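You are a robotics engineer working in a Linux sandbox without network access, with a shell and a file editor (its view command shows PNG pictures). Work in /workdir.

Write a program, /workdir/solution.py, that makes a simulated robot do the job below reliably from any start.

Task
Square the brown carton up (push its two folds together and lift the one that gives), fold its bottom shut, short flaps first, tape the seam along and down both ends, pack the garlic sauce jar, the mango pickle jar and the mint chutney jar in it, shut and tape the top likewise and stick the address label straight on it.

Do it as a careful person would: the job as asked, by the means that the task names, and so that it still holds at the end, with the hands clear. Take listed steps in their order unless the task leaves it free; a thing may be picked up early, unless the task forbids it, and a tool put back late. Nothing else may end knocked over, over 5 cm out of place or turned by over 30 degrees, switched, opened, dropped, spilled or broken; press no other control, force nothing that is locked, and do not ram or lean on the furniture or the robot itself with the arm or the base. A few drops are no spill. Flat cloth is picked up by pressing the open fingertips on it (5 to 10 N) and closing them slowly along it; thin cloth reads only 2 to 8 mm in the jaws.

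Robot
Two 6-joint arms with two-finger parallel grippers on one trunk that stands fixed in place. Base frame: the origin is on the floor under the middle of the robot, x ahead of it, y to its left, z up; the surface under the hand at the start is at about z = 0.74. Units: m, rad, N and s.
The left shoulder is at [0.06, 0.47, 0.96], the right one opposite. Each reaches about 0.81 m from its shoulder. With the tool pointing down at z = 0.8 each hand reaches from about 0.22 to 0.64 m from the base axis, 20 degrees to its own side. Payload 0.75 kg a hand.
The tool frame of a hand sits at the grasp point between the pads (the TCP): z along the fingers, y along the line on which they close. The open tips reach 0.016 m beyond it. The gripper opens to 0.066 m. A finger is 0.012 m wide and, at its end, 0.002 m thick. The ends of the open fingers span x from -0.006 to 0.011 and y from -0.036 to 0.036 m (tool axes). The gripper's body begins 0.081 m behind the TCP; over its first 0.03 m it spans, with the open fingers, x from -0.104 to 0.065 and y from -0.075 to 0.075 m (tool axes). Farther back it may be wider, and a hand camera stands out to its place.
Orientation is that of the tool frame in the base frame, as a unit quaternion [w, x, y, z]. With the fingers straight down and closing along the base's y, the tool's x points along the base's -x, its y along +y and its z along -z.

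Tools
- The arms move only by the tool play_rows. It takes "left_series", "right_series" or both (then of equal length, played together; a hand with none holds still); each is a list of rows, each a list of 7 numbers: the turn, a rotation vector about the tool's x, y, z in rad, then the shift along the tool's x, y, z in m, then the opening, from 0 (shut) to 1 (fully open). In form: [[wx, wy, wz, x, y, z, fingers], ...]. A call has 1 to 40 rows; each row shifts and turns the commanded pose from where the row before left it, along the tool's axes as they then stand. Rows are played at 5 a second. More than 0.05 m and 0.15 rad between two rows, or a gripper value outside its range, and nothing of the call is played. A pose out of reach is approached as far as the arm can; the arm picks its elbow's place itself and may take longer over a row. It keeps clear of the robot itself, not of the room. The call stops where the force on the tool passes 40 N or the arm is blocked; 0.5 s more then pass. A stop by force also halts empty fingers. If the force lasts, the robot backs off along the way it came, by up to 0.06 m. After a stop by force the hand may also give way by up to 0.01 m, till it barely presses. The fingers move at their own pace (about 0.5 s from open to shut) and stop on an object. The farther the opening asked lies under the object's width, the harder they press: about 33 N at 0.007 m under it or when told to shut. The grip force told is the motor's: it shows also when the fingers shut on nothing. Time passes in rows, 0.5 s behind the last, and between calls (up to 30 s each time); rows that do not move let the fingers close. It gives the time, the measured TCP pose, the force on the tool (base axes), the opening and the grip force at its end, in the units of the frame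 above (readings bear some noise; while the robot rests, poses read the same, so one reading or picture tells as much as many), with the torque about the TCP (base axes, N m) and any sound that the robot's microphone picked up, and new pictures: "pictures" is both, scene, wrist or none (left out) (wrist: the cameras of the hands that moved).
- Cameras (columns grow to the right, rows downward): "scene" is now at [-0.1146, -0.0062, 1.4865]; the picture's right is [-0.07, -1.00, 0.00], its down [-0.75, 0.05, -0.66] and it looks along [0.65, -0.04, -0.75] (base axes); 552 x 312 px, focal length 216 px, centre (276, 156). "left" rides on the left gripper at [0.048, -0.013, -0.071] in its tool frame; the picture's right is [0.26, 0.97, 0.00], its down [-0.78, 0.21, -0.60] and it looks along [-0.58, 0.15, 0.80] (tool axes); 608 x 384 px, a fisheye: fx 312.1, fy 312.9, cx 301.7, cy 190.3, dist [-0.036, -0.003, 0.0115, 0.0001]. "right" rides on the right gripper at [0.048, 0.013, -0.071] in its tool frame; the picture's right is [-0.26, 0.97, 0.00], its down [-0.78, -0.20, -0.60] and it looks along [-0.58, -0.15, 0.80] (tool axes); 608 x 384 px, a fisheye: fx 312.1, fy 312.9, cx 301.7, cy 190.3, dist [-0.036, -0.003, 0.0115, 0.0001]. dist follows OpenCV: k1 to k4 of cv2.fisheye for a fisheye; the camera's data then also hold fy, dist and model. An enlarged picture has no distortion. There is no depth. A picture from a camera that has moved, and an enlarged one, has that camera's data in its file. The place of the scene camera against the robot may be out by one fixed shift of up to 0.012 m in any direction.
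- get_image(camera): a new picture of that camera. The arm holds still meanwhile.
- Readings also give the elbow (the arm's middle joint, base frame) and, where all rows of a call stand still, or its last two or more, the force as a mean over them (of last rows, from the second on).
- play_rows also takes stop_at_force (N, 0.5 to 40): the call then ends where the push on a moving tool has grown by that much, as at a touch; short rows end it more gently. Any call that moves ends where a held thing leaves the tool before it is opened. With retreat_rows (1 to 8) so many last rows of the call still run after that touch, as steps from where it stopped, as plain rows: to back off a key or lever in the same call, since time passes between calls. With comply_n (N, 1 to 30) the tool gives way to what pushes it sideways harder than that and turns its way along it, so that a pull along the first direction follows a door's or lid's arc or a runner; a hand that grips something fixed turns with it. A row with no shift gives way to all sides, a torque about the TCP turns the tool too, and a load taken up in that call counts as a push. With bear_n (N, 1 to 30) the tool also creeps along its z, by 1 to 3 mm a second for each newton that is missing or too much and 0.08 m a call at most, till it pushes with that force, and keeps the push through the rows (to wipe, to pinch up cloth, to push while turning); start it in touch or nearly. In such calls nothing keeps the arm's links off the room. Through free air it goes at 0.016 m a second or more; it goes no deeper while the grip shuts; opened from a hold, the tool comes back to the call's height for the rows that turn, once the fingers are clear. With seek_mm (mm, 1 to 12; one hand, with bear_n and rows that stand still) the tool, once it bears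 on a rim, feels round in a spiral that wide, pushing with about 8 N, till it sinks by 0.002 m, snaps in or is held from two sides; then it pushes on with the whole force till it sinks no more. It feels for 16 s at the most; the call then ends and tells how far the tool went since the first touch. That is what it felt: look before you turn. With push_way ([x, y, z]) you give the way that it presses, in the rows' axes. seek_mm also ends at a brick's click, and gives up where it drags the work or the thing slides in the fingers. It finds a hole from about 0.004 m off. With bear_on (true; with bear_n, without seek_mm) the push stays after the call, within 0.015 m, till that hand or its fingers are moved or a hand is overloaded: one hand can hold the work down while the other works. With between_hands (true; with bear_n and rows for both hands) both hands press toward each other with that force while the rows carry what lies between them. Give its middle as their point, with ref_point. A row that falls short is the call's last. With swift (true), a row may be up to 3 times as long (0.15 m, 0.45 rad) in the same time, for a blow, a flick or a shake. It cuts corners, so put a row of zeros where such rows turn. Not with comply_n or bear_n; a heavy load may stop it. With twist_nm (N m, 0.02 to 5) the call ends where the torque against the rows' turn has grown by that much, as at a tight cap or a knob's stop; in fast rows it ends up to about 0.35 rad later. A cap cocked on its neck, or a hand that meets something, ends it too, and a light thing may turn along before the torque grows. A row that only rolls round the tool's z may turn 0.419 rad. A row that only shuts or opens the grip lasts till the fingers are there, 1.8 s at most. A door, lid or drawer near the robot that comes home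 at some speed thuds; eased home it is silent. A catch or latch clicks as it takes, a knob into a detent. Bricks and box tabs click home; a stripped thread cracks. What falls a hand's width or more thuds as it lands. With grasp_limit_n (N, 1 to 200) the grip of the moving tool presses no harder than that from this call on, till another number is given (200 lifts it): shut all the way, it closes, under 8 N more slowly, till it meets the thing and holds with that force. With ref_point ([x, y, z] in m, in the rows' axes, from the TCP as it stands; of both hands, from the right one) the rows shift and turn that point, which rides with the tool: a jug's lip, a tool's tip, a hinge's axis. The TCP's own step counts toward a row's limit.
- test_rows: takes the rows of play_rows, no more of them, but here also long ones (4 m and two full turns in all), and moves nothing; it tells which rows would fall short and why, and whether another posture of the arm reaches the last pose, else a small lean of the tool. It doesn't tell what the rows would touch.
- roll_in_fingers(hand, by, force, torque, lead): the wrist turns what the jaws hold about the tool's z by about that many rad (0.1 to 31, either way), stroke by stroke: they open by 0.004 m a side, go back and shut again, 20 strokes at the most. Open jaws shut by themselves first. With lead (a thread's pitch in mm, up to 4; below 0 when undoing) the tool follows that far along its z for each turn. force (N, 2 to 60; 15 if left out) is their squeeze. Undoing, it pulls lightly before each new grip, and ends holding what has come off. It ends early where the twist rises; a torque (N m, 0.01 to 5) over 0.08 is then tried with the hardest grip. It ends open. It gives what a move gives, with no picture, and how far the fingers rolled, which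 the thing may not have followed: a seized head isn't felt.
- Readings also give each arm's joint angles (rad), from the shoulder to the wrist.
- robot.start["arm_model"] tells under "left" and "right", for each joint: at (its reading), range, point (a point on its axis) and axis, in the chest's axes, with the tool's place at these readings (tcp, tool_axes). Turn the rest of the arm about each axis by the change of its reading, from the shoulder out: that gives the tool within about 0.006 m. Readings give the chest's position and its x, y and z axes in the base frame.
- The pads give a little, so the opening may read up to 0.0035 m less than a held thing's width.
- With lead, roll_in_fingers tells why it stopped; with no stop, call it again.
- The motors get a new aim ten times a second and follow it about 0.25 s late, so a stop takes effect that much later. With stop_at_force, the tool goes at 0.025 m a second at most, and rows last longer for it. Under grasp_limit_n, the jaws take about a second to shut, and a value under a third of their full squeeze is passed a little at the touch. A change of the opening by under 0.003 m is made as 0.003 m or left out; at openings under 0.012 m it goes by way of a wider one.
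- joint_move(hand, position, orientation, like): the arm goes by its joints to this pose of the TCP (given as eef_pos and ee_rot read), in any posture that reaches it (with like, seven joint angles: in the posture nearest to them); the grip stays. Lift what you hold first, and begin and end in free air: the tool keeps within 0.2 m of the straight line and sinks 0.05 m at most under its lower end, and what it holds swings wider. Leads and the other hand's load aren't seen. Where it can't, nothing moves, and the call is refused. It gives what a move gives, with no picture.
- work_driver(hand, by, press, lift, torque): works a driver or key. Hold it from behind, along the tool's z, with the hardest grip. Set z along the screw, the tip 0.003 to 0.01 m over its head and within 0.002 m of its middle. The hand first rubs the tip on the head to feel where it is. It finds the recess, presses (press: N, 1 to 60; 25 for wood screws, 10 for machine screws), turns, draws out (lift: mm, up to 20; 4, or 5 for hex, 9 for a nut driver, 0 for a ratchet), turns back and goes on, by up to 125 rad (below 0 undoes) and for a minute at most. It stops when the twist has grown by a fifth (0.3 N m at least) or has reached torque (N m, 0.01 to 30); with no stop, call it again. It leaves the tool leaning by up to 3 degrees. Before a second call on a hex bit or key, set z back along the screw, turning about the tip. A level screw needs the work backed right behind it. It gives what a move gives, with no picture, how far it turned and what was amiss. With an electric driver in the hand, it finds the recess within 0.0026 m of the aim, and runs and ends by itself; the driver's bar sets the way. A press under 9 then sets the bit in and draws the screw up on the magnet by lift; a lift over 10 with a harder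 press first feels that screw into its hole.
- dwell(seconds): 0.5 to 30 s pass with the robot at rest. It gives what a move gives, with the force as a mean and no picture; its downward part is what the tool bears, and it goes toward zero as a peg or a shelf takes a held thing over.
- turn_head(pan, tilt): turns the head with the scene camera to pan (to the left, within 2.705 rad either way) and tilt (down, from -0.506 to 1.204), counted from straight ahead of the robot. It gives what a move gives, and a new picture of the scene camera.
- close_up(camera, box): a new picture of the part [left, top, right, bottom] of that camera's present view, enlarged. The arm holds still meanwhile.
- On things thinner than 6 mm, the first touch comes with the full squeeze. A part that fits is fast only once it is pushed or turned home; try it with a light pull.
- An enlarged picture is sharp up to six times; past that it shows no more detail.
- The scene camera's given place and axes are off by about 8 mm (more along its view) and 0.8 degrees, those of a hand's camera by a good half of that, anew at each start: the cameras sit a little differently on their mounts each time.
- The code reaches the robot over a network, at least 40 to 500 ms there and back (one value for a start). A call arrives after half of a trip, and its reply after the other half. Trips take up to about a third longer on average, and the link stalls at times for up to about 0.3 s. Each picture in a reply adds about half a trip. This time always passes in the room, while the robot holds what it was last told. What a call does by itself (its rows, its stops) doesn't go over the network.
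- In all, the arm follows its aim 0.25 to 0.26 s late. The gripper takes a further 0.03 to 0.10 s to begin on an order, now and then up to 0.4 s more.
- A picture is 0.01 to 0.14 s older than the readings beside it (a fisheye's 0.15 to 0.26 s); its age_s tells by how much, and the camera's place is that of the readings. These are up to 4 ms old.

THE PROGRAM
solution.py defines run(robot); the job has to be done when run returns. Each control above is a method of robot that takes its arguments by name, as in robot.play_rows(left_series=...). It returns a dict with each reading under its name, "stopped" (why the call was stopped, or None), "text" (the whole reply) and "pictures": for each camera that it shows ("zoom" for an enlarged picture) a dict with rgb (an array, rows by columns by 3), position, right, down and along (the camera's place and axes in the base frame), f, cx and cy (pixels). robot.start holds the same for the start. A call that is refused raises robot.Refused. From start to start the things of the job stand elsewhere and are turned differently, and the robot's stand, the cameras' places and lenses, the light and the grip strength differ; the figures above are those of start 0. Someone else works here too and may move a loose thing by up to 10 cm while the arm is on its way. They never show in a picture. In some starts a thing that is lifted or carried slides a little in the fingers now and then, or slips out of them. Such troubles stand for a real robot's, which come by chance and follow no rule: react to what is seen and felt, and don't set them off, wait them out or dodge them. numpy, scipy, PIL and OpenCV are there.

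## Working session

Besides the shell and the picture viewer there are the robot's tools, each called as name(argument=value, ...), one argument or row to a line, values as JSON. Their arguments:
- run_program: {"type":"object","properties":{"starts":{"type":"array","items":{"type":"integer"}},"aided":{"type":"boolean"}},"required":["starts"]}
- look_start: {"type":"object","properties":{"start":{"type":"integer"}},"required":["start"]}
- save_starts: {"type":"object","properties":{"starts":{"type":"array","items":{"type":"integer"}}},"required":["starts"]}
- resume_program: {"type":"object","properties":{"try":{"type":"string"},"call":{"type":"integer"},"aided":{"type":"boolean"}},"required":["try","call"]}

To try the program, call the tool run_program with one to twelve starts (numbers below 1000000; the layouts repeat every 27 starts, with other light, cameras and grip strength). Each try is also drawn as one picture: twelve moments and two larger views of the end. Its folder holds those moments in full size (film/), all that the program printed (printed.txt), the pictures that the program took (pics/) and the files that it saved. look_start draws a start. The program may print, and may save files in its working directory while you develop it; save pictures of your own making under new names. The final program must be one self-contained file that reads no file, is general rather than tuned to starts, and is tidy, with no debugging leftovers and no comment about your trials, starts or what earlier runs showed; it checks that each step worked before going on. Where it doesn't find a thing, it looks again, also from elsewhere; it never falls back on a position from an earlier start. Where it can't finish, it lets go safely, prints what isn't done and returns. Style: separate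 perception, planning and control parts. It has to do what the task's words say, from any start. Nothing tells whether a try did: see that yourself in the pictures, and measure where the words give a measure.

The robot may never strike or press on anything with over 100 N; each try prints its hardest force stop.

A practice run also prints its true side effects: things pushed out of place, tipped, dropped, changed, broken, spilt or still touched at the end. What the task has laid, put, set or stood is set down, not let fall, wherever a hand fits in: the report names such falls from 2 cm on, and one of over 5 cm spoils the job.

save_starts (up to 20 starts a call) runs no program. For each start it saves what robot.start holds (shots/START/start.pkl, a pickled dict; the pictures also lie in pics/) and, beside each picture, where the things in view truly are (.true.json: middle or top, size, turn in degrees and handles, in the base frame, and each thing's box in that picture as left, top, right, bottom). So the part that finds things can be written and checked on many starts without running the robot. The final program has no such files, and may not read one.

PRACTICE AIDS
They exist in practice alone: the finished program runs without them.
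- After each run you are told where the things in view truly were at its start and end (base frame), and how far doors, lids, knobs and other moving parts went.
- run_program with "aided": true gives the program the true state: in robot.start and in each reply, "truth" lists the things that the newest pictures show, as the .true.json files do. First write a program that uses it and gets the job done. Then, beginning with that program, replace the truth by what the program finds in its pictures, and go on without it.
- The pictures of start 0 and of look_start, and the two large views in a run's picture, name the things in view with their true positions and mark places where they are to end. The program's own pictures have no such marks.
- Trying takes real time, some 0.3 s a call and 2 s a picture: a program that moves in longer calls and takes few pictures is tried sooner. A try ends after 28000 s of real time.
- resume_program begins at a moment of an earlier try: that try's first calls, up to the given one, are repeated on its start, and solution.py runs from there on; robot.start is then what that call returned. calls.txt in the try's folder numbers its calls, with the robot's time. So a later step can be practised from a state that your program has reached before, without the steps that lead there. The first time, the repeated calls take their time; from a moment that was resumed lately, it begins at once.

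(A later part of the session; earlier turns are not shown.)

```bash
cd /workdir; sed -n 1,430p src/d_plan.py
```

```text
from c_space import *

# ======================================================================
# Planning: the carton and the tape gun
# ======================================================================

HINGE_LONG, HINGE_SHORT, CARD = 0.21, 0.14, 0.0037
HALF = np.array([HINGE_LONG / 2 + CARD, HINGE_SHORT / 2 + CARD, 0.0505])
FLAP, SLOT, FLAT = 0.0705, 0.003, 2.0
FAR, RIGHT, NEAR, LEFT = range(4)
OUTWARD = (Y, X, -Y, -X)
SKIN = np.array([p for p in itertools.product(*(np.linspace(-1, 1, n) for n in (13, 7, 9))) if np.abs(p).max() == 1])
OPEN, AJAR, SHUT = (0, 0, 0, 0), (45, 88, 45, 88), (90, 90, 90, 90)


class Carton:
    """The carton's pose, the angle between its walls and the fold angles of its flaps, by side.

    Its frame lies in the middle of its walls, x along it to the right. The upper flaps are those at +z."""

    def __init__(self, K, lower=OPEN, upper=OPEN, square=90.0):
        self.K, self.lower, self.upper, self.square = K, lower, upper, square

    def but(self, **changes):
        return Carton(**{**vars(self), **changes})

    def panels(self):
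        """Poses and half sizes of the four walls, the lower flaps and the upper flaps."""
        e = HINGE_SHORT / 2 * heading(-self.square)
        corners = [-e - X * HINGE_LONG / 2, -e + X * HINGE_LONG / 2, e + X * HINGE_LONG / 2, e - X * HINGE_LONG / 2]
        poses, halves = np.tile(np.eye(4), (12, 1, 1)), np.zeros((12, 3))
        for i in range(4):
            a, b = corners[i], corners[(i + 1) % 4]
            length = np.linalg.norm(b - a)
            along = (b - a) / length
            out = np.array([-along[1], along[0], 0])
            middle, height = (a + b) / 2 + out * CARD / 2, HALF[2] - CARD * (i % 2)
            poses[i, :3], halves[i] = np.column_stack([along, out, Z, middle]), [length / 2, CARD / 2, height]
            for k, end, angles in ((4, -1, self.lower), (8, 1, self.upper)):
                t = np.radians(angles[i])
                up, face = end * Z * np.cos(t) - out * np.sin(t), out * np.cos(t) + end * Z * np.sin(t)
                poses[k + i, :3] = np.column_stack([along * end, face, up, middle + end * height * Z + up * FLAP / 2])
                halves[k + i] = [length / 2 - SLOT, CARD / 2, FLAP / 2]
        return self.K @ poses, halves

    def block(self):
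        """One block round all of it."""
        corners = self.but(K=np.eye(4)).corners().reshape(-1, 3)
        low, high = corners.min(axis=0), corners.max(axis=0)
        return Block(self.K @ pose((low + high) / 2, np.eye(3)), high - low)

    def room(self, blocks):
        """How far it is from these blocks."""
        block = self.block()
        return min(float(b.distance(apply(block.T, SKIN * block.half)).min()) for b in blocks)

    def blocks(self):
        """A block for the walls and the lower flaps, and one for each upper flap that stands up."""
        poses, halves = self.panels()
        return [self.but(upper=SHUT).block()] + [Block(T, 2 * h) for T, h, a in zip(poses[8:], halves[8:], self.upper) if a < 80]

    def corners(self):
        """The corners of each panel."""
        poses, halves = self.panels()
        return np.einsum("nij,nkj->nki", poses[:, :3, :3], CORNERS * halves[:, None]) + poses[:, None, :3, 3]

    def rested(self):
        """The carton raised or lowered till it rests on the table."""
        return self.but(K=shifted(self.K, (TABLE - self.corners()[..., 2].min()) * Z))

    def placed(self, middle, yaw, roll=0.0):
        """The carton at rest at this place, rolled about its length from standing."""
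        return self.but(K=pose([middle[0], middle[1], 0], rot(Z, yaw) @ rot(X, roll))).rested()

    def folded(self, side, angle):
        return self.but(upper=[angle if i == side else a for i, a in enumerate(self.upper)])

    def stands(self):
        return self.K[2, 2] > 0.7

    def flat(self):
        return self.square < 12

    def middle(self):
        return self.K[:3, 3]

    def turned_over(self):
        """The same carton, told from its other end."""
        lower, upper = ([a[NEAR], a[RIGHT], a[FAR], a[LEFT]] for a in (self.upper, self.lower))
        return Carton(self.K @ pose([0, 0, 0], rot(X, 180)), lower, upper, 180 - self.square)

    def upright(self):
        return self.turned_over() if self.K[2, 2] < -0.7 else self

    def yaw(self):
        return yaw_of(self.K[:3, 0])

    def path_to(self, goal, roll=0.0, height=0.13):
        """The carton's states as it is slid to a goal or, with a roll about its length, lifted, rolled and set down."""
        start, yaw = self.K, (goal.yaw() - self.yaw() + 180) % 360 - 180
        path = []
        for t in np.linspace(0, 1, int(max(abs(roll) / 15, abs(yaw) / 12, apart(start, goal.K)[0] / 0.04, 1)) + 2):
            state = self.but(K=pose(start[:3, 3] * (1 - t) + goal.K[:3, 3] * t, rot(Z, yaw * t) @ start[:3, :3] @ rot(X, roll * t)))
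            if roll:
                state.K[2, 3] = max(state.rested().K[2, 3] + 0.02, TABLE + height)
            path.append(state)
        return [self] + path + [goal] if roll else path


def lying_flat(middle, yaw, square=FLAT):
    """The carton as it lies on a long wall, with this angle between its walls."""
    return Carton(np.eye(4), square=square).placed(middle, yaw, -90)


# The gun's frame lies in its middle: x from the handle to the nose, z from its side plate to its roll.
ROLLER, GUN_WEIGHT = np.array([0.1415, -0.0505, 0.0]), 4.5
GUN_BALLS = np.array([[0.035 + 0.03 * np.cos(t), 0.008 + 0.03 * np.sin(t), 0, 0.031] for t in np.radians(np.arange(0, 360, 60))]
                     + [[0.1415, -0.0505, z, 0.014] for z in (-0.016, 0.016)] + [[0.105, -0.035, z, 0.02] for z in (-0.012, 0.012)]
                     + [[x, -0.017, 0, 0.018] for x in (-0.05, -0.08, -0.11, -0.14)])
GUN_GRIP, GUN_HEIGHT = pose([-0.04, -0.017, -0.007], axes(lean(X, 35), y=-Y)), TABLE + 0.029


def drooped(grip, angle):
    """The grip after the gun's head has sunk by this angle round the line between the fingers."""
    return turned(grip, rot(Y, -angle), grip[:3, 3])


def gun_blocks(gun):
    """Blocks round the roll, the handle and the nose of the gun as it lies."""
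    yaw = yaw_of(gun[:3, 0])
    return [Post(apply(gun, [0.035, 0.008, TABLE - GUN_HEIGHT]), 0.056, 0.052), standing(apply(gun, [-0.088, -0.017, 0]), yaw, [0.13, 0.022, 0.046]),
            standing(apply(gun, [0.115, -0.04, 0]), yaw, [0.08, 0.045, 0.058])]


JAR_RADIUS, JAR_HEIGHT = 0.024, 0.066
JAR_BALLS = np.array([[0, 0, z, JAR_RADIUS] for z in (0.018, 0.046)])


def jar_grip(slant):
    """The tool's pose over a jar's foot when it holds the lid."""
    return put([0, 0, 0.008], (JAR_HEIGHT - 0.014) * Z, axes(lean(-X, slant), x=X))


def jar_post(foot):
    return Post(foot, JAR_RADIUS, JAR_HEIGHT)


def held_balls(grip, balls):
    return np.column_stack([apply(np.linalg.inv(grip), balls[:, :3]), balls[:, 3]])


# ======================================================================
# Planning: the hands' ways
# ======================================================================

class Way:
    """A joint path for one hand and how good it is: 1 with room and ease to spare, under 0 if it cannot be taken."""

    def __init__(self, hand, poses, path, opening, load, merit, note):
        self.hand, self.poses, self.path, self.merit, self.note = hand, poses, path, merit, note
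        self.grips = list(np.broadcast_to(opening, len(poses)))
        self.balls = [arm_balls(hand, q, g, load) for q, g in zip(path, self.grips)]


def find_ways(hand, choices, opening, blocks, work=None, load=None, tight=None):
    """Ways for (poses, cost, note) choices, the best first.

    For each pose, work holds blocks that only fingers and load may touch, and tight holds blocks that the fingers pass closely."""
    ways = []
    for poses, cost, note in choices:
        for path in joint_paths(hand, poses):
            merit = min(min(ease(hand, q) for q in path) / 0.25, 1.0)
            if merit < 0:
                continue
            way = Way(hand, poses, path, opening, load, merit, note)
            gaps = [room_gap(np.vstack(way.balls), blocks)] + [own_gap(hand, b) for b in way.balls]
            for i, balls in enumerate(way.balls):
                gaps.append(0.01 + room_gap(balls[FINGERS:FINGERS + len(HAND_BALLS)], [TABLE_TOP] + (work[i] if work else [])))
                gaps.append(3 * room_gap(balls[:FINGERS], tight[i] if tight else []))
            way.merit = min(merit, min(gaps) / 0.03)
            if way.merit > 0:
                way.merit -= cost
                ways.append(way)
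    return best_first(ways)


def best_first(ways):
    return sorted(ways, key=lambda w: -w.merit)


def best_way(ways, what):
    if not ways:
        raise Trouble(f"no hand finds a way to {what}")
    return ways[0]


def best_pair(choices, most=12):
    """Of pairs of lists of left and right ways, the best two ways that keep the arms apart when they are taken in step."""
    best = None
    for a, b in itertools.chain(*(itertools.product(lefts[:most], rights[:most]) for lefts, rights in choices)):
        merit = min(a.merit, b.merit) + 0.2 * max(a.merit, b.merit)
        if best is None or merit > best[0]:
            gap = min(ball_gap(p, q) for p, q in zip(a.balls, b.balls))
            merit += min(gap / 0.03 - 1, 0)
            if gap > 0 and (best is None or merit > best[0]):
                best = (merit, a, b)
    if best is None:
        raise Trouble("the hands find no way round the carton")
    return best[1:]


def way_beside(ways, balls):
    """The best of these ways that keeps clear of the other arm's balls."""
    for way in ways:
        way.merit += min(ball_gap(np.vstack(way.balls), balls) / 0.03 - 1, 0)
    ways = [way for way in best_first(ways) if ball_gap(np.vstack(way.balls), balls) > 0.005]
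    if not ways:
        raise Trouble("the hands are in each other's way")
    return ways[0]


class Tube:
    """Hand poses for squaring the lying carton up. Its frame lies on the table at the left fold, with x toward the right one."""

    TIPS = {"left": np.array([-0.006, 0, TIP]), "right": np.array([0, -JAW / 2, TIP])}
    # The angle between the walls and the squeeze, as the right fold is lifted till the carton gives.
    LIFT = ((FLAT, 0.007), (3.5, 0.012), (5, 0.018), (6.5, 0.026), (8.7, 0.033), (11, 0.04), (15, 0.046), (20, 0.048), (26, 0.046), (32, 0.04))
    # The angle, the lower wall's rise, the squeeze, the lowest hinge's share of a shift to the right and its lift: past square and back.
    BEND = ((45, 6, 0.014, 0, 0.004), (70, 22, 0.006, 0.25, 0.01), (95, 30, 0.005, 0.6, 0.01), (123, 36, 0.008, 0.9, 0.01), (137, 38, 0.008, 0.9, 0.01))
    EASE = ((125, 30, 0.008, 0.9, 0.01), (110, 15, 0.005, 1, 0.002), (104, 6, 0.003, 1, 0), (98, 4, 0.003, 1, 0), (92, 4, 0.003, 1, 0),
            (88, 3, 0.001, 1, 0), (85, 2, -0.004, 1, 0), (82, 1, -0.012, 1, 0))

    def __init__(self, carton, aside, shift):
        fold = apply(carton.panels()[0][FAR], [-HINGE_LONG / 2, 0, aside])
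        self.T, self.shift, self.slack = pose([fold[0], fold[1], TABLE], rot(Z, carton.yaw())), shift, np.zeros(3)

    def left(self, point, slant=12):
        return self.T @ put(self.TIPS["left"], point, axes(lean(X, slant), x=-X))

    def right(self, point, slant=25):
        return self.T @ put(self.TIPS["right"], point, axes(lean(-X, slant), y=-X))

    @staticmethod
    def right_fold(square, rise=0.0):
        """Where the right fold is from the lowest hinge."""
        return HINGE_SHORT * rot(Y, rise - square) @ X + CARD * Z

    def span(self, square):
        """The distance between the folds."""
        return np.linalg.norm(HINGE_LONG * X + self.right_fold(square) - CARD * Z)

    def align(self, left_tip, right_tip, square):
        """Take over where the fingertips are felt to be when they touch the folds."""
        self.T = pose(left_tip, rot(Z, yaw_of(right_tip - left_tip)))
        self.slack = apply(np.linalg.inv(self.T), right_tip) - HINGE_LONG * X - self.right_fold(square)

    def hands(self, square, rise, squeeze, share=0.0, lift=0.0):
        """The poses of both hands as they squeeze the folds together."""
        hinge = np.array([HINGE_LONG + share * self.shift, 0, lift])
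        a, c = hinge - HINGE_LONG * rot(Y, rise) @ X, hinge + self.right_fold(square, rise)
        c = c + (squeeze - self.slack[0]) * unit(a - c) + self.slack[2] * Z
        return self.left(a, max(12, 0.45 * square - 4 if rise else 0, square - rise - 36)), self.right(c, max(25, rise + 19))

    def beside(self, height):
        """The poses of both hands outside the folds of the flat carton."""
        return self.left([-0.012, 0, height + 0.002]), self.right([HINGE_LONG + HINGE_SHORT + 0.012, 0, height])

    def outcomes(self, carton):
        """The states that the carton may be left in."""
        fold = apply(self.T, HINGE_LONG / 2 * X) + carton.K[:3, 2] * ((carton.middle() - self.T[:3, 3]) @ carton.K[:3, 2])
        return [lying_flat(fold + self.T[:3, 0] * (shift + HINGE_SHORT / 2 * np.cos(np.radians(square))), carton.yaw(), square)
                for square, shift in ((83, self.shift + 0.01), (55, self.shift / 2), (25, 0.01), (FLAT, 0.01))]

    def leave(self):
        left, right = self.hands(*self.EASE[-1])
        u = self.T[:3, 0]
        return [(shifted(left, -0.02 * u + 0.005 * Z), shifted(right, 0.03 * u + 0.03 * Z)), (shifted(left, -0.03 * u + 0.16 * Z), shifted(right, 0.06 * u + 0.1 * Z))]


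def plan_squaring(carton, blocks):
    """The ways of both hands for squaring the carton up; their note is the tube."""
    pairs = []
    for aside, shift in itertools.product((0.0, -0.018, 0.018, -0.032, 0.032), (0.08, 0.05, 0.11) if carton.flat() else (0.08, 0.05, 0.02, -0.01)):
        tube = Tube(carton, aside, shift)
        keys = [tube.hands(*key) for key in ((11, 0, 0.02),) + tube.BEND + tube.EASE]
        poses = zip(*[tube.beside(0.17), tube.beside(0.004)] + keys + tube.leave())
        cost = 4 * abs(aside) + 3 * abs(shift - 0.08)
        pairs.append([find_ways(hand, [(list(p), cost, tube)], opening, blocks) for hand, p, opening in zip(HANDS, poses, (0.4, 1.0))])
        if all(ways and ways[0].merit > 0.6 for ways in pairs[-1]):
            break
    return best_pair(pairs)


def plan_sliding(path, blocks):
    """Ways for sliding the flat carton along under the shut fingertips of both hands."""
    ways = []
    for hand, along in zip(HANDS, (-0.14, 0.05)):
        choices = []
        for aside, slant, flip in itertools.product((0.0, -0.085, 0.085), (8, 16), (1, -1)):
            spots = [apply(c.K, [along, 0, aside]) + 0.004 * Z for c in path]
            away = level(spots[-1] - SHOULDER[hand])
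            poses = [put([0, 0, TIP], spot, axes(lean(away, slant), x=flip * away)) for spot in spots]
            choices.append(([shifted(poses[0], 0.06 * Z)] + poses + [shifted(poses[-1], 0.06 * Z)], 0.01 * (slant - 8) + abs(aside), (aside, slant, flip)))
        ways.append(find_ways(hand, choices, 0.0, blocks))
    return best_pair([ways])


def on_end_wall(carton, side, spot, R, gap):
    normal = side * carton.K[:3, 0]
    point = apply(carton.K, [side * HALF[0], *spot]) + max(gap - 0.01, 0) * Z
    return put([0, 0, TIP], point + normal * (gap + 0.006 * abs(R[:, 0] @ normal)), R)


def squeeze_steps(path):
    """The carton's state and the fingertips' distance from it as the hands come, carry it and leave."""
    return list(zip([path[0]] * 2 + path + [path[-1]] * 2, [0.03, 0.01] + [0.0] * len(path) + [0.01, 0.03]))


def plan_roll(path, blocks):
    """Ways for rolling the carton between its end walls: open fingertips, square to one wall, turn it, and shut ones are its pivot."""
    steps, spot = squeeze_steps(path), (-0.028, 0.024)
    work = [c.blocks() for c, _ in steps]
    turners, pivots = [], []
    for hand, side in zip(HANDS, (-1, 1)):
        turning, resting = [], []
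        for turn, tilt in itertools.product((-30, -15, 0, 15, 30, 150, 165, 180, 195, 210), (-10, 0, 10)):
            R = axes(-side * X, x=Z) @ rot(Z, turn) @ rot(Y, tilt)
            turning.append(([on_end_wall(c, side, spot, c.K[:3, :3] @ R, gap) for c, gap in steps], 0.02 * abs(tilt), (turn, tilt)))
        for tilt, turn, flip in itertools.product((45, 60), (-60, -30, 0, 30, 60), (1, -1)):
            R = axes(rot(X, turn) @ lean(-side * X, 90 - tilt), x=flip * X)
            resting.append(([on_end_wall(c, side, spot, rot(Z, c.yaw()) @ R, gap) for c, gap in steps], 0.002 * (abs(turn) + tilt - 45), (tilt, turn, flip)))
        turners.append(find_ways(hand, turning, 0.8, blocks, work))
        pivots.append(find_ways(hand, resting, 0.0, blocks, work))
    return best_pair([(turners[0], pivots[1]), (pivots[0], turners[1])])


def plan_pinch(path, flaps, asides, blocks):
    """Ways for moving the carton by one of these flaps, told by their panels, pinched so far from its middle."""
    states, ways = [path[0]] + path + [path[-1]], []
    panels = [c.panels() for c in states]
    for hand, flap in itertools.product(HANDS, flaps):
        choices = []
        for slant, flip, aside in itertools.product(range(-60, 61, 15), (1, -1), asides):
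            R = axes(rot(Y, slant) @ -Z, y=flip * Y)
            G = put([0, 0, TIP], [-aside * np.sign(R[0, 2] + 1e-6), 0, FLAP / 2 - 0.026], R)
            back = shifted(G, 0.045 * Z + 0.02 * (Z - R[:, 2]) * (aside > 0))
            holds = [back] + [G] * len(path) + [back]
            choices.append(([poses[flap] @ T for (poses, _), T in zip(panels, holds)], 0.003 * abs(slant) + aside, (flap, slant, flip, aside)))
        others = [[Block(T, 2 * h) for i, (T, h) in enumerate(zip(*p)) if i != flap] for p in panels]
        ways += find_ways(hand, choices, 0.45, blocks, [c.blocks() for c in states], tight=others)
    return best_first(ways)


def plan_jar(hand, foot, slant, blocks, beside=()):
    """Ways down to a jar that stands, or is to stand, on this spot, beside other jars."""
    choices = []
    for turn in range(0, 360, 15):
        T = pose(foot, rot(Z, turn)) @ jar_grip(slant)
        choices.append(([shifted(T, 0.09 * Z), T], 0.001 * abs(rot_log(T[:3, :3].T @ axes(-Z, x=SHOULDER[hand] - foot))[2]), turn))
    return find_ways(hand, choices, 1.0, blocks, [list(beside)] * 2, tight=[beside] * 2)


def plan_packing(carton, blocks, spot=None, held_at=None):
    """The right hand's ways down to three spots in the carton, or to one of them. Near the ends, the jar is tipped to make room for the hand."""
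    poses, halves = carton.panels()
    walls = [Block(poses[i], 2 * halves[i]) for i in (0, 1, 2, 3, 8, 9, 10, 11)]
    ways, packed = [], []
    for i, (x, y, side) in enumerate(((0.0, 0.034, -1), (0.05, 0.033, 1), (-0.05, 0.033, 1))):
        foot, choices = np.array([x, side * y, CARD * (1.5 if x else 0.5) - HALF[2]]), []
        slants = () if spot not in (i, None) else (held_at,) if held_at else (16, 20, 24)
        for turn, slant, tip in itertools.product((20, 25, 30) if x else (-20, -10, 0, 10, 20), slants, (6, 10) if x else (0,)):
            J = carton.K @ pose(foot, rot(Y, -tip * np.sign(x)) @ rot(Z, -side * (90 + turn * (np.sign(x) or 1))))
            T = J @ jar_grip(slant)
            room = min(room_gap(hand_balls(shifted(T, h * Z), 0.9), walls) for h in (0, 0.02, 0.04, 0.06))
            choices.append(([shifted(T, h * Z) for h in (0.19, 0.1, 0.0)], 0.01 * tip - 100 * room, (slant, apply(carton.K, foot), round(room, 4), turn, tip)))
        ways += find_ways("right", choices, 0.9, blocks, [packed] * 3, tight=[packed] * 3)[:1]
        packed = packed + [jar_post(apply(carton.K, foot))]
    if len(ways) < (3 if spot is None else 1):
        raise Trouble("the hand cannot reach into the carton")
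    return ways


def plan_relay(spots, slant, blocks):
    """Of these spots, a free one where the left hand can stand a jar and the right hand can take it at this slant."""
    spots = [p for p in spots if room_gap(np.array([[*(p + 0.02 * Z), JAR_RADIUS]]), blocks) > 0.03]
    best = (0.0, None)
    for p in sorted(spots, key=lambda p: max(np.linalg.norm(p - s) for s in SHOULDER.values()))[:25]:
        best = max(best, (merit_of(lambda: plan_jar("left", p, 20, blocks)[:1], lambda: plan_jar("right", p, slant, blocks)[:1]), p), key=lambda b: b[0])
        if best[0] > 0.7:
            break
    if best[1] is None:
        raise Trouble("there is no spot where a jar can change hands")
    return best[1]


class Lid:
    """Hand poses for work on the upper end of the standing carton. Its frame lies in the middle of the rim."""

    # The tape's way, in stretches: the roller's place along and over the lid, the handle's rise, and the push along and upward.
    SHOWN = [(0.0, 0.1, 55, 0, 0), (0.04, 0.1, 68, 0, 0), (0.1, 0.09, 88, 0, 0)]
    COME = [(0.16, 0.05, 115, 0, 0), (0.136, -0.052, 122, 0, 0)]
    UP = [(0.1207, z, 122 - 45 * (z + 0.052), -4.5, 0) for z in np.linspace(-0.052, -0.007, 6)]
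    ROUND = [(0.134, 0.003, 112, 0, 0), (0.126, 0.031, 100, 0, 0), (0.1, 0.029, 85, 0, 0)]
    TOP = [(x, 0.014, 64 + 210 * x, 0, -7.5 - 10 * x) for x in np.linspace(0.1, -0.1, 11)]
    OVER = [(-0.118, 0.02, 36, 0, 0), (-0.133, 0.012, 28, 0, 0), (-0.133, -0.009, 28, 0, 0)]
    DOWN = ([(-0.1207, -0.009, 28, 4.5, 0), (-0.13, -0.01, 28, 0, 0), (-0.13, -0.026, 28, 0, 0)]
            + [(-0.1207, z, 28, 4.5, 0) for z in (-0.027, -0.037, -0.047)])
    LEAVE = [(-0.138, -0.044, 34, 0, 0), (-0.17, 0.05, 50, 0, 0)]
    STROKE = COME + UP + ROUND + TOP + OVER + DOWN + LEAVE
    TACKS = 4

    def __init__(self, carton, half_turn=False):
        self.carton = carton.but(K=carton.K @ pose([0, 0, 0], rot(Z, 180 * half_turn)))
        self.T = self.carton.K @ pose(HALF[2] * Z, np.eye(3))

    def blocks(self, angles):
        return self.carton.but(upper=angles).blocks()

    @staticmethod
    def on_flap(side, angle, radius):
        """A point on the outer face of a flap that is folded by this angle, and the face's normal."""
        out, t = OUTWARD[side], np.radians(angle)
        hinge = out * (HALF[1 - side % 2] - CARD / 2) - Z * CARD * (side % 2)
        normal = out * np.cos(t) + Z * np.sin(t)
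        return hinge + radius * (Z * np.cos(t) - out * np.sin(t)) + normal * CARD / 2, normal

    def touch(self, point, normal, R, finger=0.0):
        return self.T @ put([0, finger, TIP], point + normal * 0.006 * abs(R[:, 0] @ normal), R)

    def fold(self, side, angles, flip, last, radius=0.052):
```

```bash
cd /workdir; sed -n 430,740p src/d_plan.py
```

```text
    def fold(self, side, angles, flip, last, radius=0.052):
        """Fingertips that lead a flap through these angles, always nearly square to it, from a pose clear of it."""
        out, poses = OUTWARD[side], []
        for angle, gap in [(angles[0], 0.04)] + [(a, 0.0) for a in angles]:
            point, normal = self.on_flap(side, angle, radius)
            poses.append(self.touch(point + gap * normal, normal, axes(lean(-out, np.interp(angle, [0, 60, 90], [78, 30, last])), x=flip * out)))
        return poses

    def hook(self, flip, rise):
        """Poses, openings, pushes and flap angles as one finger holds the right flap down and the other leads the far flap over it."""
        keys = [((0.076, 0.023, z), (0.088, z + 0.02), 14, (0, -push), 0) for z, push in ((0.11, 0), (0.04, 0), (-0.002, 8))]
        keys.append(((0.076, 0.04, -0.002), (0.086, 0.034), 14, (0, -9), 0))
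        for angle, radius, x, y in ((0, 0.042, 0.076, 0.046), (20, 0.05, 0.076, 0.044), (40, 0.054, 0.077, 0.038), (55, 0.056, 0.085, 0.032),
                                    (70, 0.057, 0.093, 0.026), (80, 0.057, 0.098, 0.022)):
            point, normal = self.on_flap(FAR, angle, radius)
            outer = (point + 0.006 * normal[1] * Y)[1:]
            keys.append(((x, y, -0.002), outer, 14 - angle / 5, -0.3 / radius * normal[1:] * (angle > 0) - [0, 9 - 300 * (x - 0.076)], angle))
        keys += [((x, y, z), (y + 0.004, z + 0.05), 0, (0, 0), 40) for x, y, z in ((0.1, 0.016, 0.003), (0.112, 0.008, 0.022), (0.115, 0.0, 0.11))]
        poses, grips = [], []
        for inner, outer, yaw, _, _ in keys:
            z = lean(-heading(yaw), 90 - rise)
            span = np.r_[0, np.subtract(outer, inner[1:])]
            span[0] = -(span @ z) / z[0]
            gap = min(np.linalg.norm(span), JAW)
            poses.append(self.T @ put([0, -flip * gap / 2, TIP], inner, axes(z, y=flip * span)))
            grips.append(gap / JAW)
        return poses, grips, np.array([self.T[:3, 1:3] @ key[3] for key in keys]), [key[4] for key in keys]

    def shut(self, flip, rise, yaw):
        """Poses and flap angles as the shut fingers, coming from the right, lead the far flap down and leave it."""
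        R = axes(lean(-heading(yaw), 90 - rise), y=flip * rot(Z, yaw) @ Y)
        poses, angles = [], (25, 25, 40, 55, 70, 85, 100, 55)
        for angle, gap in zip(angles, (0.04, 0.012, 0, 0, 0, 0, 0, 0.05)):
            point, normal = self.on_flap(FAR, angle, 0.054)
            poses.append(self.touch(point + gap * normal + X * 0.012 * (angle / 90) ** 2, normal, R))
        return poses, angles

    def holds(self, spots, turns, above):
        """Choices of open fingertips over and on the lid, leaning this many degrees round from its length."""
        choices = []
        for (x, y), turn, slant, flip in itertools.product(spots, turns, (25, 40, 50, 60), (1, -1)):
            R = axes(lean(heading(turn), slant), y=flip * heading(turn + 90))
            choices.append(([self.touch(np.array([x, y, CARD / 2 + h]), Z, R) for h in (above, 0.0)], 0.005 * slant, (x, y, turn, slant, flip)))
        return choices

    def stroke(self, grip, keys):
        """Poses of the hand that leads the gun through these keys of its way, and the roller's pushes."""
        poses = [self.T @ put(ROLLER, [x, 0, z], rot(Y, rise) @ np.column_stack([X, Z, -Y])) @ grip for x, z, rise, _, _ in keys]
        return poses, [self.T[:3, :3] @ [along, 0, up] for *_, along, up in keys]


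def plan_gun(gun, grip, blocks):
    """The right hand's way down to the gun's handle; a little askew where the wrist would be at its end."""
    choices = []
    for askew in (0, -4, 4, -8, 8, -12, 12):
        T = gun @ grip
        T = turned(T, rot(Z, askew), T[:3, 3])
        above = turned(T, rot(gun[:3, 1], -18), T[:3, 3])
        choices.append(([shifted(above, 0.11 * Z), shifted(T, 0.03 * Z), T], 0.03 * abs(askew), askew))
    return best_way(find_ways("right", choices, 0.75, blocks), "the tape gun's place")


def plan_gun_aside(gun, blocks):
    """A place for the gun that is farther from the carton."""
    places = [pose([x, min(gun[1, 3] - 0.06, -0.535), GUN_HEIGHT], rot(Z, yaw)) for x in (0.42, 0.45) for yaw in (-10, 0, 10)]
    return max(places, key=lambda T: merit_of(lambda: [plan_gun(T, GUN_GRIP, blocks)]))


def plan_shorts(carton, blocks):
    """Ways for folding both short flaps down and leaving them."""
    lid, angles = Lid(carton), (0, 15, 30, 45, 60, 75, 90, 102, 75, 55)
    work = [lid.blocks((0, a, 0, a)) for a in (0, *angles, 55)]
    ways = []
    for hand, side in zip(HANDS, (LEFT, RIGHT)):
        strokes = {note: lid.fold(side, angles, *note) for note in itertools.product((1, -1), (15, 24))}
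        choices = [(poses + [shifted(poses[-1], 0.08 * Z)], 0.02 * (note[1] - 15), note) for note, poses in strokes.items()]
        ways.append(find_ways(hand, choices, 0.8, blocks, work))
    return best_pair([ways])


def plan_hooks(carton, blocks):
    """Ways for starting both long flaps over the short ones; their notes are the pushes."""
    ways = []
    for hand in HANDS:
        lid, found = Lid(carton, hand == "left"), []
        for flip, rise in itertools.product((1, -1), (30, 35, 40)):
            poses, grips, pushes, angles = lid.hook(flip, rise)
            work = [lid.blocks((a, 60 if i < 2 else 90, a, 90)) for i, a in enumerate(angles)]
            found += find_ways(hand, [(poses, 0.01 * (rise - 30), pushes)], grips, blocks, work)
        ways.append(best_first(found))
    return best_pair([ways])


def plan_longs(carton, blocks):
    """Ways for folding both long flaps down and leaving them."""
    ways = []
    for hand in HANDS:
        lid, found = Lid(carton, hand == "left"), []
        for note in itertools.product((1, -1), (35, 45), (0, 15, 30)):
            poses, angles = lid.shut(*note)
            found += find_ways(hand, [(poses, 0.005 * abs(note[2] - 20), note)], 0.0, blocks, [lid.blocks((a, 90, a, 90)) for a in angles])
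        ways.append(best_first(found))
    return best_pair([ways])


def plan_stroke(carton, grip, blocks):
    """The gun hand's way over the carton."""
    lid = Lid(carton)
    poses = lid.stroke(grip, lid.SHOWN + lid.STROKE)[0]
    ways = find_ways("right", [(poses, 0, None)], 0.33, blocks, [lid.blocks(SHUT)] * len(poses), held_balls(grip, GUN_BALLS))
    return [best_way(ways, "lead the gun over the carton")]


def plan_taping(carton, grip, blocks):
    """The gun hand's way, and the other hand's ways for holding the flaps shut at first and the carton still at last."""
    lid, (stroke,) = Lid(carton), plan_stroke(carton, grip, blocks)
    flat, top = lid.blocks(SHUT), (lid.SHOWN + lid.STROKE).index(lid.TOP[0])
    first = [(p, cost + 0.01 * abs(note[2]), note) for p, cost, note in lid.holds([(-0.035, 0), (-0.06, 0)], (-15, 0, 15), 0.09)]
    last = lid.holds([(x, y) for x in (-0.04, 0.0, 0.03) for y in (0.02, 0.05)], (-110, -90, -70, -50), 0.04)
    return (stroke, way_beside(find_ways("left", first, 1.0, blocks, [flat] * 2), np.vstack(stroke.balls[len(lid.SHOWN):top + lid.TACKS])),
            way_beside(find_ways("left", last, 1.0, blocks, [flat] * 2), np.vstack(stroke.balls[top + len(lid.TOP) - 1:])))


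# The label's frame lies in its middle: x from its free end to the feeder, z out of its printed side.
LABEL = np.array([0.1, 0.062])
LABEL_PINCH = np.array([0.016 - LABEL[0] / 2, 0, 0])


def on_label(label, pitch, flip, offset=(0, 0, 0)):
    """The tool's pose with the fingertips above and under the label's free end, pointing along it and down by this pitch."""
    return label @ put([0, 0, TIP], LABEL_PINCH + offset, axes(lean(X, 90 - pitch), y=flip * Z))


def plan_peel(label, blocks):
    """The left hand's ways to the label's free end, and up and back with it."""
    choices = []
    for pitch, flip in itertools.product((20, 26, 32), (1, -1)):
        steps = [(pitch, -0.06, 0.04), (pitch, -0.03, 0.002), (pitch, 0, 0), (pitch + 5, 0.003, 0.02), (pitch + 10, 0.006, 0.05), (pitch + 10, 0.0, 0.11)]
        choices.append(([on_label(label, p, flip, (x, 0, z)) for p, x, z in steps], 0.02 * pitch, (pitch, flip)))
    return best_way(find_ways("left", choices, 0.45, blocks), "the label")


def plan_label(carton, flip, blocks):
    """The left hand's way for laying the label on the lid and letting go, and the right hand's for pressing it on."""
    lid, best = Lid(carton), []
    flat = lid.blocks(SHUT)
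    steps = ((0.006, 0.09), (0.006, 0.05), (0.005, 0.035), (0.003, 0.022), (0.001, 0.011), (0.001, 0.014), (-0.03, 0.024), (-0.06, 0.07))
    for side in (0.033, -0.033):
        place = lid.T @ pose([0, side, CARD / 2], np.eye(3))
        lays = find_ways("left", [([on_label(place, 22, flip, (x, 0, z)) for x, z in steps], 0, place)], [0] * 5 + [0.2] * 3, blocks, [flat] * len(steps))
        choices = []
        for turn, slant, way in itertools.product((90, 120, 150, 180), (15, 30), (1, -1)):
            R = axes(lean(heading(turn), slant), x=way * heading(turn))
            spots = [(0.03, 0.05), (0.03, 0.0), (0.03, 0.012), (0.0, 0.012), (0.0, 0.0)]
            spots += [(x, h) for x, h in ((0.0, 0.012), (-0.033, 0.015), (-0.033, 0.0), (-0.033, 0.05))]
            choices.append(([lid.touch(np.array([x, side, CARD / 2 + h]), Z, R) for x, h in spots], 0.01 * slant, (turn, slant, way)))
        presses = find_ways("right", choices, 0.45, blocks, [flat] * 9)
        for lay, press in itertools.product(lays[:2], presses[:12]):
            gap = ball_gap(np.vstack(lay.balls[4:]), np.vstack(press.balls[:5]))
            best.append((min(lay.merit, press.merit, gap / 0.02), lay, press))
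    merit, lay, press = max(best, key=lambda b: b[0], default=(-1, None, None))
    if merit < -0.3:
        raise Trouble("the hands find no way to put the label on")
    return lay, press


# ======================================================================
# Planning: where to put the carton
# ======================================================================

def merit_of(*plans):
    """The least merit among the ways that these plans give; -1 if one of them gives none."""
    least = 1.0
    for plan in plans:
        try:
            least = min(least, min((way.merit for way in plan()), default=-1.0))
        except Trouble:
            least = -1.0
        if least < 0:
            break
    return least


def places_round(carton, wish, roll, blocks, edge, overhang):
    """Resting states of the carton round a wished place (x, y, yaw), each with its cost; those with room, the cheapest first."""
    found, shape = [], carton.placed((0, 0), 0, roll)
    for turn in (0, -7, 7, -14, 14, -22, 22):
        state = shape.but(K=turned(shape.K, rot(Z, wish[2] + turn), np.zeros(3)))
        block = state.block()
        skin = apply(block.T, SKIN * block.half)
        skin = skin[skin[:, 2] < TABLE + 0.02]
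        for dx, dy in itertools.product(np.arange(-0.045, 0.091, 0.015), np.arange(-0.135, 0.076, 0.015)):
            middle = np.array([wish[0] + dx, wish[1] + dy, 0])
            if skin[:, 0].min() + middle[0] > edge - overhang:
                room = min(b.distance(skin + middle).min() for b in blocks)
                if room > 0.01:
                    found.append((2 * np.hypot(dx, dy) + 0.005 * abs(turn) + 5 * max(0.025 - room, 0), state.but(K=shifted(state.K, middle))))
    return sorted(found, key=lambda place: place[0])


def best_place(places, merit, enough, most=40):
    """The first of these places that has enough merit, else the best of those tried; and its merit. Places next to poor ones are passed over."""
    tried, best = [], (-1.0, 0.0, None)
    for cost, carton in places:
        if any(value < enough - 0.15 and apart(carton.K, other.K)[0] < 0.02 and apart(carton.K, other.K)[1] < 0.15 for value, _, other in tried):
            continue
        tried.append((merit(carton), cost, carton))
        best = max(tried, key=lambda t: min(t[0], enough) - 0.2 * t[1] - (t[0] <= 0))
        if tried[-1][0] >= enough or len(tried) >= (most if best[0] > 0.5 * enough else 3 * most):
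            break
    return best[2], best[0]


def path_merit(path, blocks):
    """1 if the carton passes these blocks with room to spare, under 0 if it comes against them."""
    needed = min(path[0].room(blocks) - 0.003, 0.003)
    return min((min(carton.room(blocks) for carton in path[1:]) - needed) / 0.007, 1.0)


def plan_move(carton, goal, blocks):
    """The ways of the hands that bring the carton to a goal: sliding it, or rolling it up on to its far end."""
    path = carton.path_to(goal, 0 if carton.stands() or carton.flat() else -90)
    merit = path_merit(path, blocks)
    if merit <= 0:
        raise Trouble("something is in the carton's way")
    if carton.flat():
        ways = plan_sliding(path, blocks)
    else:
        flaps, asides = ((8 + NEAR, 8 + FAR), (0.0, 0.04, 0.08)) if carton.stands() else ((4 + NEAR,), (0.0,))
        ways = [best_way(plan_pinch(path, flaps, asides, blocks), "move the carton")]
    for way in ways:
        way.merit = min(way.merit, merit)
    return ways


class Station:
    """Where a kind of work on the carton goes well (x, y, yaw), the plans that it takes, and how far the carton may jut over the table's edge."""

    def __init__(self, wish, plans, enough, overhang, upright=True):
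        self.wish, self.plans, self.enough, self.overhang, self.upright = wish, plans, enough, overhang, upright

    def merit(self, carton, blocks, edge=0.0):
        """How well the work can be done on the carton where it is."""
        if carton.stands() != self.upright or carton.corners()[..., 0].min() < edge - self.overhang - 0.012:
            return -1.0
        carton = carton.but(square=90.0) if self.upright else carton
        return merit_of(*(functools.partial(plan, carton, blocks) for plan in self.plans))

    def place(self, carton, blocks, edge):
        """The state to bring the carton to, and its merit."""
        roll = 0 if carton.stands() else -90 if carton.flat() else 180

        def merit(goal):
            work = self.merit(goal.upright(), blocks)
            return work if work <= 0 else min(work, 2 * merit_of(lambda: plan_move(carton, goal, blocks)))

        return best_place(places_round(carton, self.wish, roll, blocks, edge, self.overhang), merit, self.enough)


def plan_raising(carton, blocks):
    """A way for standing the carton up after it has been squared where it lies."""
    tube = carton.but(square=86.0, K=shifted(carton.K, 0.015 * carton.K[:3, 0])).rested()
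    return plan_pinch(tube.path_to(tube.placed(FOLDING.wish, FOLDING.wish[2], 180), -90), (4 + NEAR,), (0.0,), blocks[:1])[:1]


SQUARING = Station((0.455, -0.11, -77), (plan_squaring, plan_raising), 0.3, 0.0, upright=False)
FOLDING = Station((0.375, -0.06, -92), (plan_shorts, plan_hooks, plan_longs), 0.24, -0.005)
TAPING = Station((0.385, -0.135, -43), [lambda carton, blocks, plan=plan, droop=droop: plan(carton, drooped(GUN_GRIP, droop), blocks)
                                       for plan, droop in ((plan_stroke, 14), (plan_stroke, 0), (plan_taping, 7))], 0.45, 0.03)
PACKING = Station((0.41, -0.18, -75), (plan_packing,), 0.5, 0.01)


def plan_turning(carton, blocks, edge):
    """The state to lay the carton on its side in, so that it can then be stood on its other end."""
    def merit(goal):
        path, upright = carton.path_to(goal, -90), goal.placed(PACKING.wish, PACKING.wish[2], 180)
        room = path_merit(path, blocks)
        return room if room <= 0 else min(room, merit_of(lambda: plan_roll(path, blocks), lambda: plan_move(goal, upright, blocks[:1])))

    goal, value = best_place(places_round(carton, (0.43, -0.14, -60), -90, blocks, edge, 0.02), merit, 0.25, 10)
    if value <= 0:
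        raise Trouble("there is no room to turn the carton over")
    return goal


def plan_views(hand, mount, target, blocks, other, count=8):
    """Postures, as unlike each other as can be, in which a hand's camera looks at a target; in an order that is quick to pass."""
    rng, found = np.random.default_rng(1), []
    for _ in range(5000):
        look = rot(Z, rng.uniform(0, 360)) @ lean(X, rng.uniform(0, 55))
        along = unit(look + rng.normal(size=3) * 0.1)
        camera = pose(target - look * rng.uniform(0.24, 0.36), rot(along, rng.uniform(0, 360)) @ axes(along, x=X + 0.01 * Y))
        for q in postures(hand, camera @ np.linalg.inv(mount)):
            if ease(hand, q) > 0.15:
                balls = arm_balls(hand, q, 1.0)
                if min(room_gap(balls, blocks), own_gap(hand, balls), ball_gap(balls, other)) > 0.06:
                    found.append(q)
        if len(found) >= 150:
            break
    if len(found) < count:
        raise Trouble(f"the {hand} hand finds no room to look at the carton")
    found, picked = np.array(found), [0]
    while len(picked) < count:
        picked.append(np.linalg.norm((found[:, None] - found[picked]) * [3, 3, 2, 1, 1.5, 0.6], axis=2).min(axis=1).argmax())
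    views, left = [postures(hand, HOME[hand])[0]], list(found[picked])
    while left:
        views.append(left.pop(int(np.argmin([np.abs(q - views[-1]).sum() for q in left]))))
    return views[1:]
```

```bash
cd /workdir; cat src/f_table.py; cat tmp/e25.py; cat tmp/h2.py
```

```text
from e_see import *

# ======================================================================
# Perception: the cameras and the table
# ======================================================================

class Eyes:
    """Takes pictures, and gives them as views from where the cameras truly are."""

    def __init__(self, robot, arms):
        self.robot, self.arms = robot, arms
        self.calibration = self.lens = self.tint = None

    def open(self):
        """Turn the head to the table, and learn its colour in each camera."""
        start = self.robot.start
        mounts = {h: np.linalg.inv(read_pose(start, h)) @ camera_pose(start["pictures"][h]) for h in HANDS}
        pictures = {"scene": self.arms.take(self.robot.turn_head(pan=-0.1, tilt=0.9))["pictures"]["scene"]}
        self.calibration = Calibration(mounts, camera_pose(pictures["scene"]))
        pictures.update({h: self._picture(h) for h in HANDS})
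        self.lens = {name: View(picture, None, 0.0) for name, picture in pictures.items()}
        pictures["scene"] = self._picture("scene", *WHOLE_TABLE)
        self.tint = {name: table_tint([picture]) for name, picture in pictures.items()}

    def joints(self, name):
        return None if name == "scene" else self.arms.read_joints(name)

    def place(self, name):
        return self.calibration.camera(name, self.joints(name))

    def _picture(self, name, point=None, half=None):
        if point is None or name != "scene":
            return self.arms.take(self.robot.get_image(camera=name))["pictures"][name]
        lens, T = self.lens[name], self.place(name)
        size = np.array(lens.rgb.shape[1::-1])
        reach = np.minimum(half * lens.f[0] / np.linalg.norm(point - T[:3, 3]) * size / size[0], size / 2)
        centre = np.clip(lens.project(point, T), reach, size - reach)
        box = np.clip(np.r_[centre - reach, centre + reach], 0, np.r_[size, size])
        return self.arms.take(self.robot.close_up(camera=name, box=box.tolist()))["pictures"]["zoom"]

    def look(self, name, point=None, half=None):
        """A view through a camera; through the scene camera, of this much to either side of a point."""
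        picture = self._picture(name, point, half)
        given = self.calibration.given_scene if name == "scene" else camera_pose(picture)
        return View(picture, self.place(name) @ np.linalg.inv(given) @ camera_pose(picture), self.tint[name])


WHOLE_TABLE = (np.array([0.48, -0.08, 0.76]), 0.85)
BOARD_SIZE, LABEL_HEIGHT = np.array([0.23, 0.11, 0.009]), 0.075
UNSEEN = [standing([0.7, 0], 0, [1.0, 2.4, 0.11]), standing([0.9, -0.1], 0, [0.6, 0.9, 0.28])]
CLUTTER = [standing([0.7, 0.8], 0, [0.5, 0.7, 0.04]), standing([0.7, -1.0], 0, [1.0, 0.7, 0.05]), standing([1.0, 0], 0, [0.44, 2.4, 0.14])]


class Table:
    """Where the things on the table were last seen."""

    def __init__(self, eyes):
        self.eyes = eyes
        self.edge = self.carton = self.gun = self.label = self.board = self.leaflet = None
        self.jars, self.packed = {}, []
        self.perhaps = []

    # ---- as obstacles

    def jar_posts(self, but=()):
        return [jar_post(foot) for name, foot in self.jars.items() if name not in (*but, *self.eyes.arms.held())]

    def blocks(self, but=()):
        """Blocks round all things but the carton, those named and those in the hands."""
        blocks = CLUTTER + self.jar_posts(but)
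        if "board" not in but:
            blocks.append(standing(self.board[:3, 3], yaw_of(self.board[:3, 0]), BOARD_SIZE))
        blocks.append(Block(self.leaflet @ pose([0.0965, 0, 0.121], rot(Y, 30)), [0.046, 0.42, 0.306]))
        feeder = apply(self.label, [0.033 if "label" in but else 0.021, 0, 0])
        blocks.append(standing(feeder, yaw_of(self.label[:3, 0]), [0.118 if "label" in but else 0.142, 0.12, LABEL_HEIGHT - 0.004 * ("label" in but)]))
        if "tape gun" not in (*but, *self.eyes.arms.held()):
            blocks += gun_blocks(self.gun)
        return blocks

    def all_blocks(self, but=()):
        return UNSEEN if self.carton is None else self.blocks(but) + [self.carton.block()]

    # ---- finding things

    def locate(self, look, T, within, turn):
        """The pose of a thing that was within this distance and turn of T. If it is not seen there, look wider, and from the hands."""
        for camera, reach in (("scene", within), ("scene", within + 0.15), ("left", within + 0.15), ("right", within + 0.15)):
            U = look.find(self.eyes.look(camera, T[:3, 3], max(1.9 * (look.size + reach), 0.2)), T, reach, turn)
            if U is not None and camera == "scene" and reach > 0.05:
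                closer = look.find(self.eyes.look(camera, U[:3, 3], max(1.6 * look.size, 0.2)), U, 0.03, 7)
                U = U if closer is None else closer
            if U is not None:
                return U
        raise Trouble(f"the {look.name} is not to be seen")

    def survey(self):
        """Find everything, knowing only which part of the table each thing is kept on."""
        view = self.eyes.look("scene", *WHOLE_TABLE)
        self.edge = find_edge(view)

        def anywhere(look, middle, within, turn):
            T = pose(middle, np.eye(3))
            U = look.find(view, T, within, turn)
            return self.locate(look, T, within, turn) if U is None else self.locate(look, U, 0.03, 7)

        self.leaflet = anywhere(LEAFLET_LOOK, [0.7, -0.1, TABLE], 0.25, 35)
        self.gun = anywhere(GUN_LOOK, [0.47, -0.44, GUN_HEIGHT], 0.22, 56)
        self.label = anywhere(LABEL_LOOK, [0.54, 0.23, TABLE + LABEL_HEIGHT], 0.22, 56)
        self.jars = {name: anywhere(look, [0.38, 0.24, TABLE + BOARD_SIZE[2]], 0.25, 0)[:3, 3] for name, look in JAR_LOOKS.items()}
        feet = np.array(list(self.jars.values()))
        row = np.linalg.svd(feet - feet.mean(axis=0))[2][0]
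        self.board = pose([*feet.mean(axis=0)[:2], TABLE], rot(Z, yaw_of(row)))
        self.carton = lying_flat([0.45, -0.1], -90)
        self.find_carton(0.3, 60, sure=0.3)

    def ground(self, point):
        """The spot under a point where a jar would stand."""
        on_board = (np.abs(apply(np.linalg.inv(self.board), point)[:2]) < BOARD_SIZE[:2] / 2).all()
        return np.array([point[0], point[1], TABLE + BOARD_SIZE[2] * on_board])

    def find_jar(self, name, hand=None):
        """Find a jar again, through a hand's camera if that sees it. Gives how far it was from where it was thought to be."""
        old = self.jars[name]
        look, T = JAR_LOOKS[name], pose(old, np.eye(3))
        U = look.find(self.eyes.look(hand), T, 0.05, 0) if hand else None
        U = self.locate(look, T, 0.03, 0) if U is None else U
        if self.ground(U[:3, 3])[2] != old[2]:
            U = self.locate(look, pose(self.ground(U[:3, 3]), np.eye(3)), 0.03, 0)
        self.jars[name] = U[:3, 3]
        return float(np.linalg.norm(self.jars[name] - old))

    def note_jar(self, name, foot):
        """Note where a jar has been stood, on the table or in the carton."""
        self.jars[name] = foot
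        if (np.abs(apply(np.linalg.inv(self.carton.K), foot)) < HALF).all():
            self.packed.append(name)
            del self.jars[name]

    def jar_stands(self, name, foot, hand):
        """Whether a hand's camera sees a jar stand on this spot."""
        return JAR_LOOKS[name].find(self.eyes.look(hand), pose(foot, np.eye(3)), 0.03, 0) is not None

    def spots(self):
        """Spots between the arms where a jar can stand, on the table or on the board."""
        grid = np.array([self.ground([x, y, 0]) for x in np.arange(self.edge + 0.045, 0.5, 0.02) for y in np.arange(-0.1, 0.13, 0.02)])
        beyond = (np.abs(apply(np.linalg.inv(self.board), grid)[:, :2]) - BOARD_SIZE[:2] / 2).max(axis=1)
        return grid[np.abs(beyond) > JAR_RADIUS + 0.008]

    def find_gun(self, hand=None):
        old = self.gun
        U = GUN_LOOK.find(self.eyes.look(hand), old, 0.04, 7) if hand else None
        self.gun = self.locate(GUN_LOOK, old, 0.03, 35) if U is None else U
        return float(np.linalg.norm(apply(self.gun, GUN_GRIP[:3, 3]) - apply(old, GUN_GRIP[:3, 3])))

    def find_label(self, hand=None):
        old = self.label
        U = LABEL_LOOK.find(self.eyes.look(hand), old, 0.03, 7) if hand else None
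        self.label = self.locate(LABEL_LOOK, old, 0.03, 35) if U is None else U
        return float(np.linalg.norm(apply(self.label, LABEL_PINCH) - apply(old, LABEL_PINCH)))

    def expect(self, carton, *others):
        """Note how the carton is going to be, and how else it may turn out."""
        self.carton, self.perhaps = carton, others

    def find_carton(self, within=0.05, turn=28, sure=0.72):
        """Find the carton again, within this distance and turn of a state that it is expected in, till so much of its outline matches."""
        states, matches = [self.carton, *self.perhaps], [(None, 0.0)]
        for camera, reach, swing in (("scene", within, turn), ("scene", within + 0.15, 90), ("left", 0.2, 90), ("right", 0.2, 90)):
            view = self.view_of_carton(None, camera, 1.8 * max(reach - 0.05, 0))
            found = [search_carton(view, state, reach, np.linspace(-swing, swing, 2 * (swing // 7) + 1)) for state in states]
            found = [c for c, score in sorted(found, key=lambda f: -f[1])[:3] if score > 0.4]
            if found and camera == "scene" and reach > 0.05:
                view = self.view_of_carton(found[0])
            matches += [match_carton(view, c) for c in found]
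            carton, share = max(matches, key=lambda match: match[1])
            if share > (sure if (camera, reach) == ("scene", within) else 0.7 * sure):
                return self.expect(carton)
        raise Trouble("the carton is not to be seen as it should be")

    def find_all(self):
        for name in self.jars:
            self.find_jar(name)
        self.find_gun()
        self.find_carton()

    def view_of_carton(self, carton=None, camera="scene", more=0.0):
        carton = carton or self.carton
        return self.eyes.look(camera, carton.middle(), 1.35 * np.linalg.norm(carton.block().half) + more)

    def carton_is_still(self):
        """Whether what the hands leave to be seen of the carton is where it was."""
        carton, share = fit_carton(self.view_of_carton(), self.carton, 0.008)
        return share > 0.25 and alike(carton.K, self.carton.K)

    def find_grip(self, grip):
        """How the gun lies in the right hand, which took it with this grip."""
        hand = self.eyes.arms.pose("right")
        seen, share = fit_grip(self.eyes.look("scene", (hand @ np.linalg.inv(grip))[:3, 3], 0.3), hand, grip)
        if share < 0.25:
            raise Trouble("the tape gun is not to be seen in the hand")
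        return seen

    def find_tape(self):
        """Which lengths of tape are seen to differ from the card beside them, along the seam and down the left wall."""
        view, lid = self.view_of_carton(), Lid(self.carton)

        def contrast(middles):
            def colour(ys):
                pixels = view.project(apply(lid.T, np.array([[m + y * Y for y in ys] for m in middles])))
                return np.column_stack([np.median(view.sample(image, pixels), axis=1) for image in (*view.tint.transpose(2, 0, 1), 0.6 * view.light)])

            ys = np.linspace(0.007, 0.017, 5)
            return colour(np.r_[ys, -ys]) - colour(np.r_[ys + 0.028, -ys - 0.028])

        top = contrast(np.linspace([0.097, 0, CARD / 2], [-0.097, 0, CARD / 2], 11))
        wall = contrast(np.array([[-HALF[0], 0, z] for z in (-0.01, -0.028, -0.047)]))
        return top[:, 1] > 0.3, np.linalg.norm(wall, axis=1) > 0.065

    def confirm_label(self, place):
        """See that the label lies straight at this place on the carton."""
        seen = LABEL_LOOK.find(self.eyes.look("scene", place[:3, 3], 0.2), place, 0.04, 21)
        if seen is None or not alike(seen, pose(seen[:3, 3], place[:3, :3]), 1.4):
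            raise Trouble("the label is not seen to lie straight on the carton")
from ed import *
cut('d_plan.py','''        held = (0.076, 0.023, -0.002)
''','''        poses, grips = [], []
        for inner, outer''','''        keys = [((0.076, 0.023, z), (0.088, z + 0.02), 14, (0, -push), 0) for z, push in ((0.11, 0), (0.04, 0), (-0.002, 8))]
        keys.append(((0.076, 0.043, -0.002), (0.086, 0.036), 14, (0, -9), 0))
        for angle, radius, y in ((0, 0.044, 0.05), (20, 0.05, 0.045), (40, 0.054, 0.035), (55, 0.056, 0.023), (70, 0.057, 0.009)):
            point, normal = self.on_flap(FAR, angle, radius)
            outer = (point + 0.006 * normal[1] * Y)[1:]
            keys.append(((0.076, y, -0.002), outer, 14 - angle / 4, -0.3 / radius * normal[1:] * (angle > 0) - [0, 9], angle))
        keys += [((x, y, z), (y + 0.006, z + 0.05), 0, (0, -push), 40) for x, y, z, push in ((0.076, 0.006, -0.002, 7), (0.09, 0.0, 0.02, 0), (0.1, 0.0, 0.11, 0))]
''')
sub('d_plan.py','itertools.product((1, -1), (33, 38, 43))','itertools.product((1, -1), (30, 35, 40))')
sub('d_plan.py','0.01 * (rise - 33), pushes','0.01 * (rise - 30), pushes')
def line(arms):
    Ti=np.linalg.inv(Lid(G.job.table.carton).T);G.robot.now=arms.reading.get('truth',[]);t=true_carton(G.robot.now)
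    return ' '.join('%s%s'%(h[0],mm(Ti[:3,:3]@arms.miss(h))) for h in HANDS)+(' y%.1f sq%.0f %s'%(yaw_of(t[0][:3,0]),t[1],' '.join('%s%d'%kv for kv in sorted(t[2].items()))) if t else '')
def hook_longs(self):
    log('> hook_longs');arms, table = self.arms, self.table
    ways = self.meet_carton(lambda: plan_hooks(table.carton, table.blocks()))
    table.expect(table.carton.but(upper=(34, 85, 34, 85)), table.carton)
    self.lead(ways, 1, 2)
    for i in range(2,len(ways[0].poses)-1):
        arms.trace(*(arms.bearing(w.hand, w.poses[i:i+1], w.note[i:i+1]) for w in ways), speed=0.04, grips={w.hand: w.grips[i:i+1] for w in ways});log('key',i,line(arms))
    self.lead(ways, -1, speed=0.1)
Job.hook_longs=hook_longs
```

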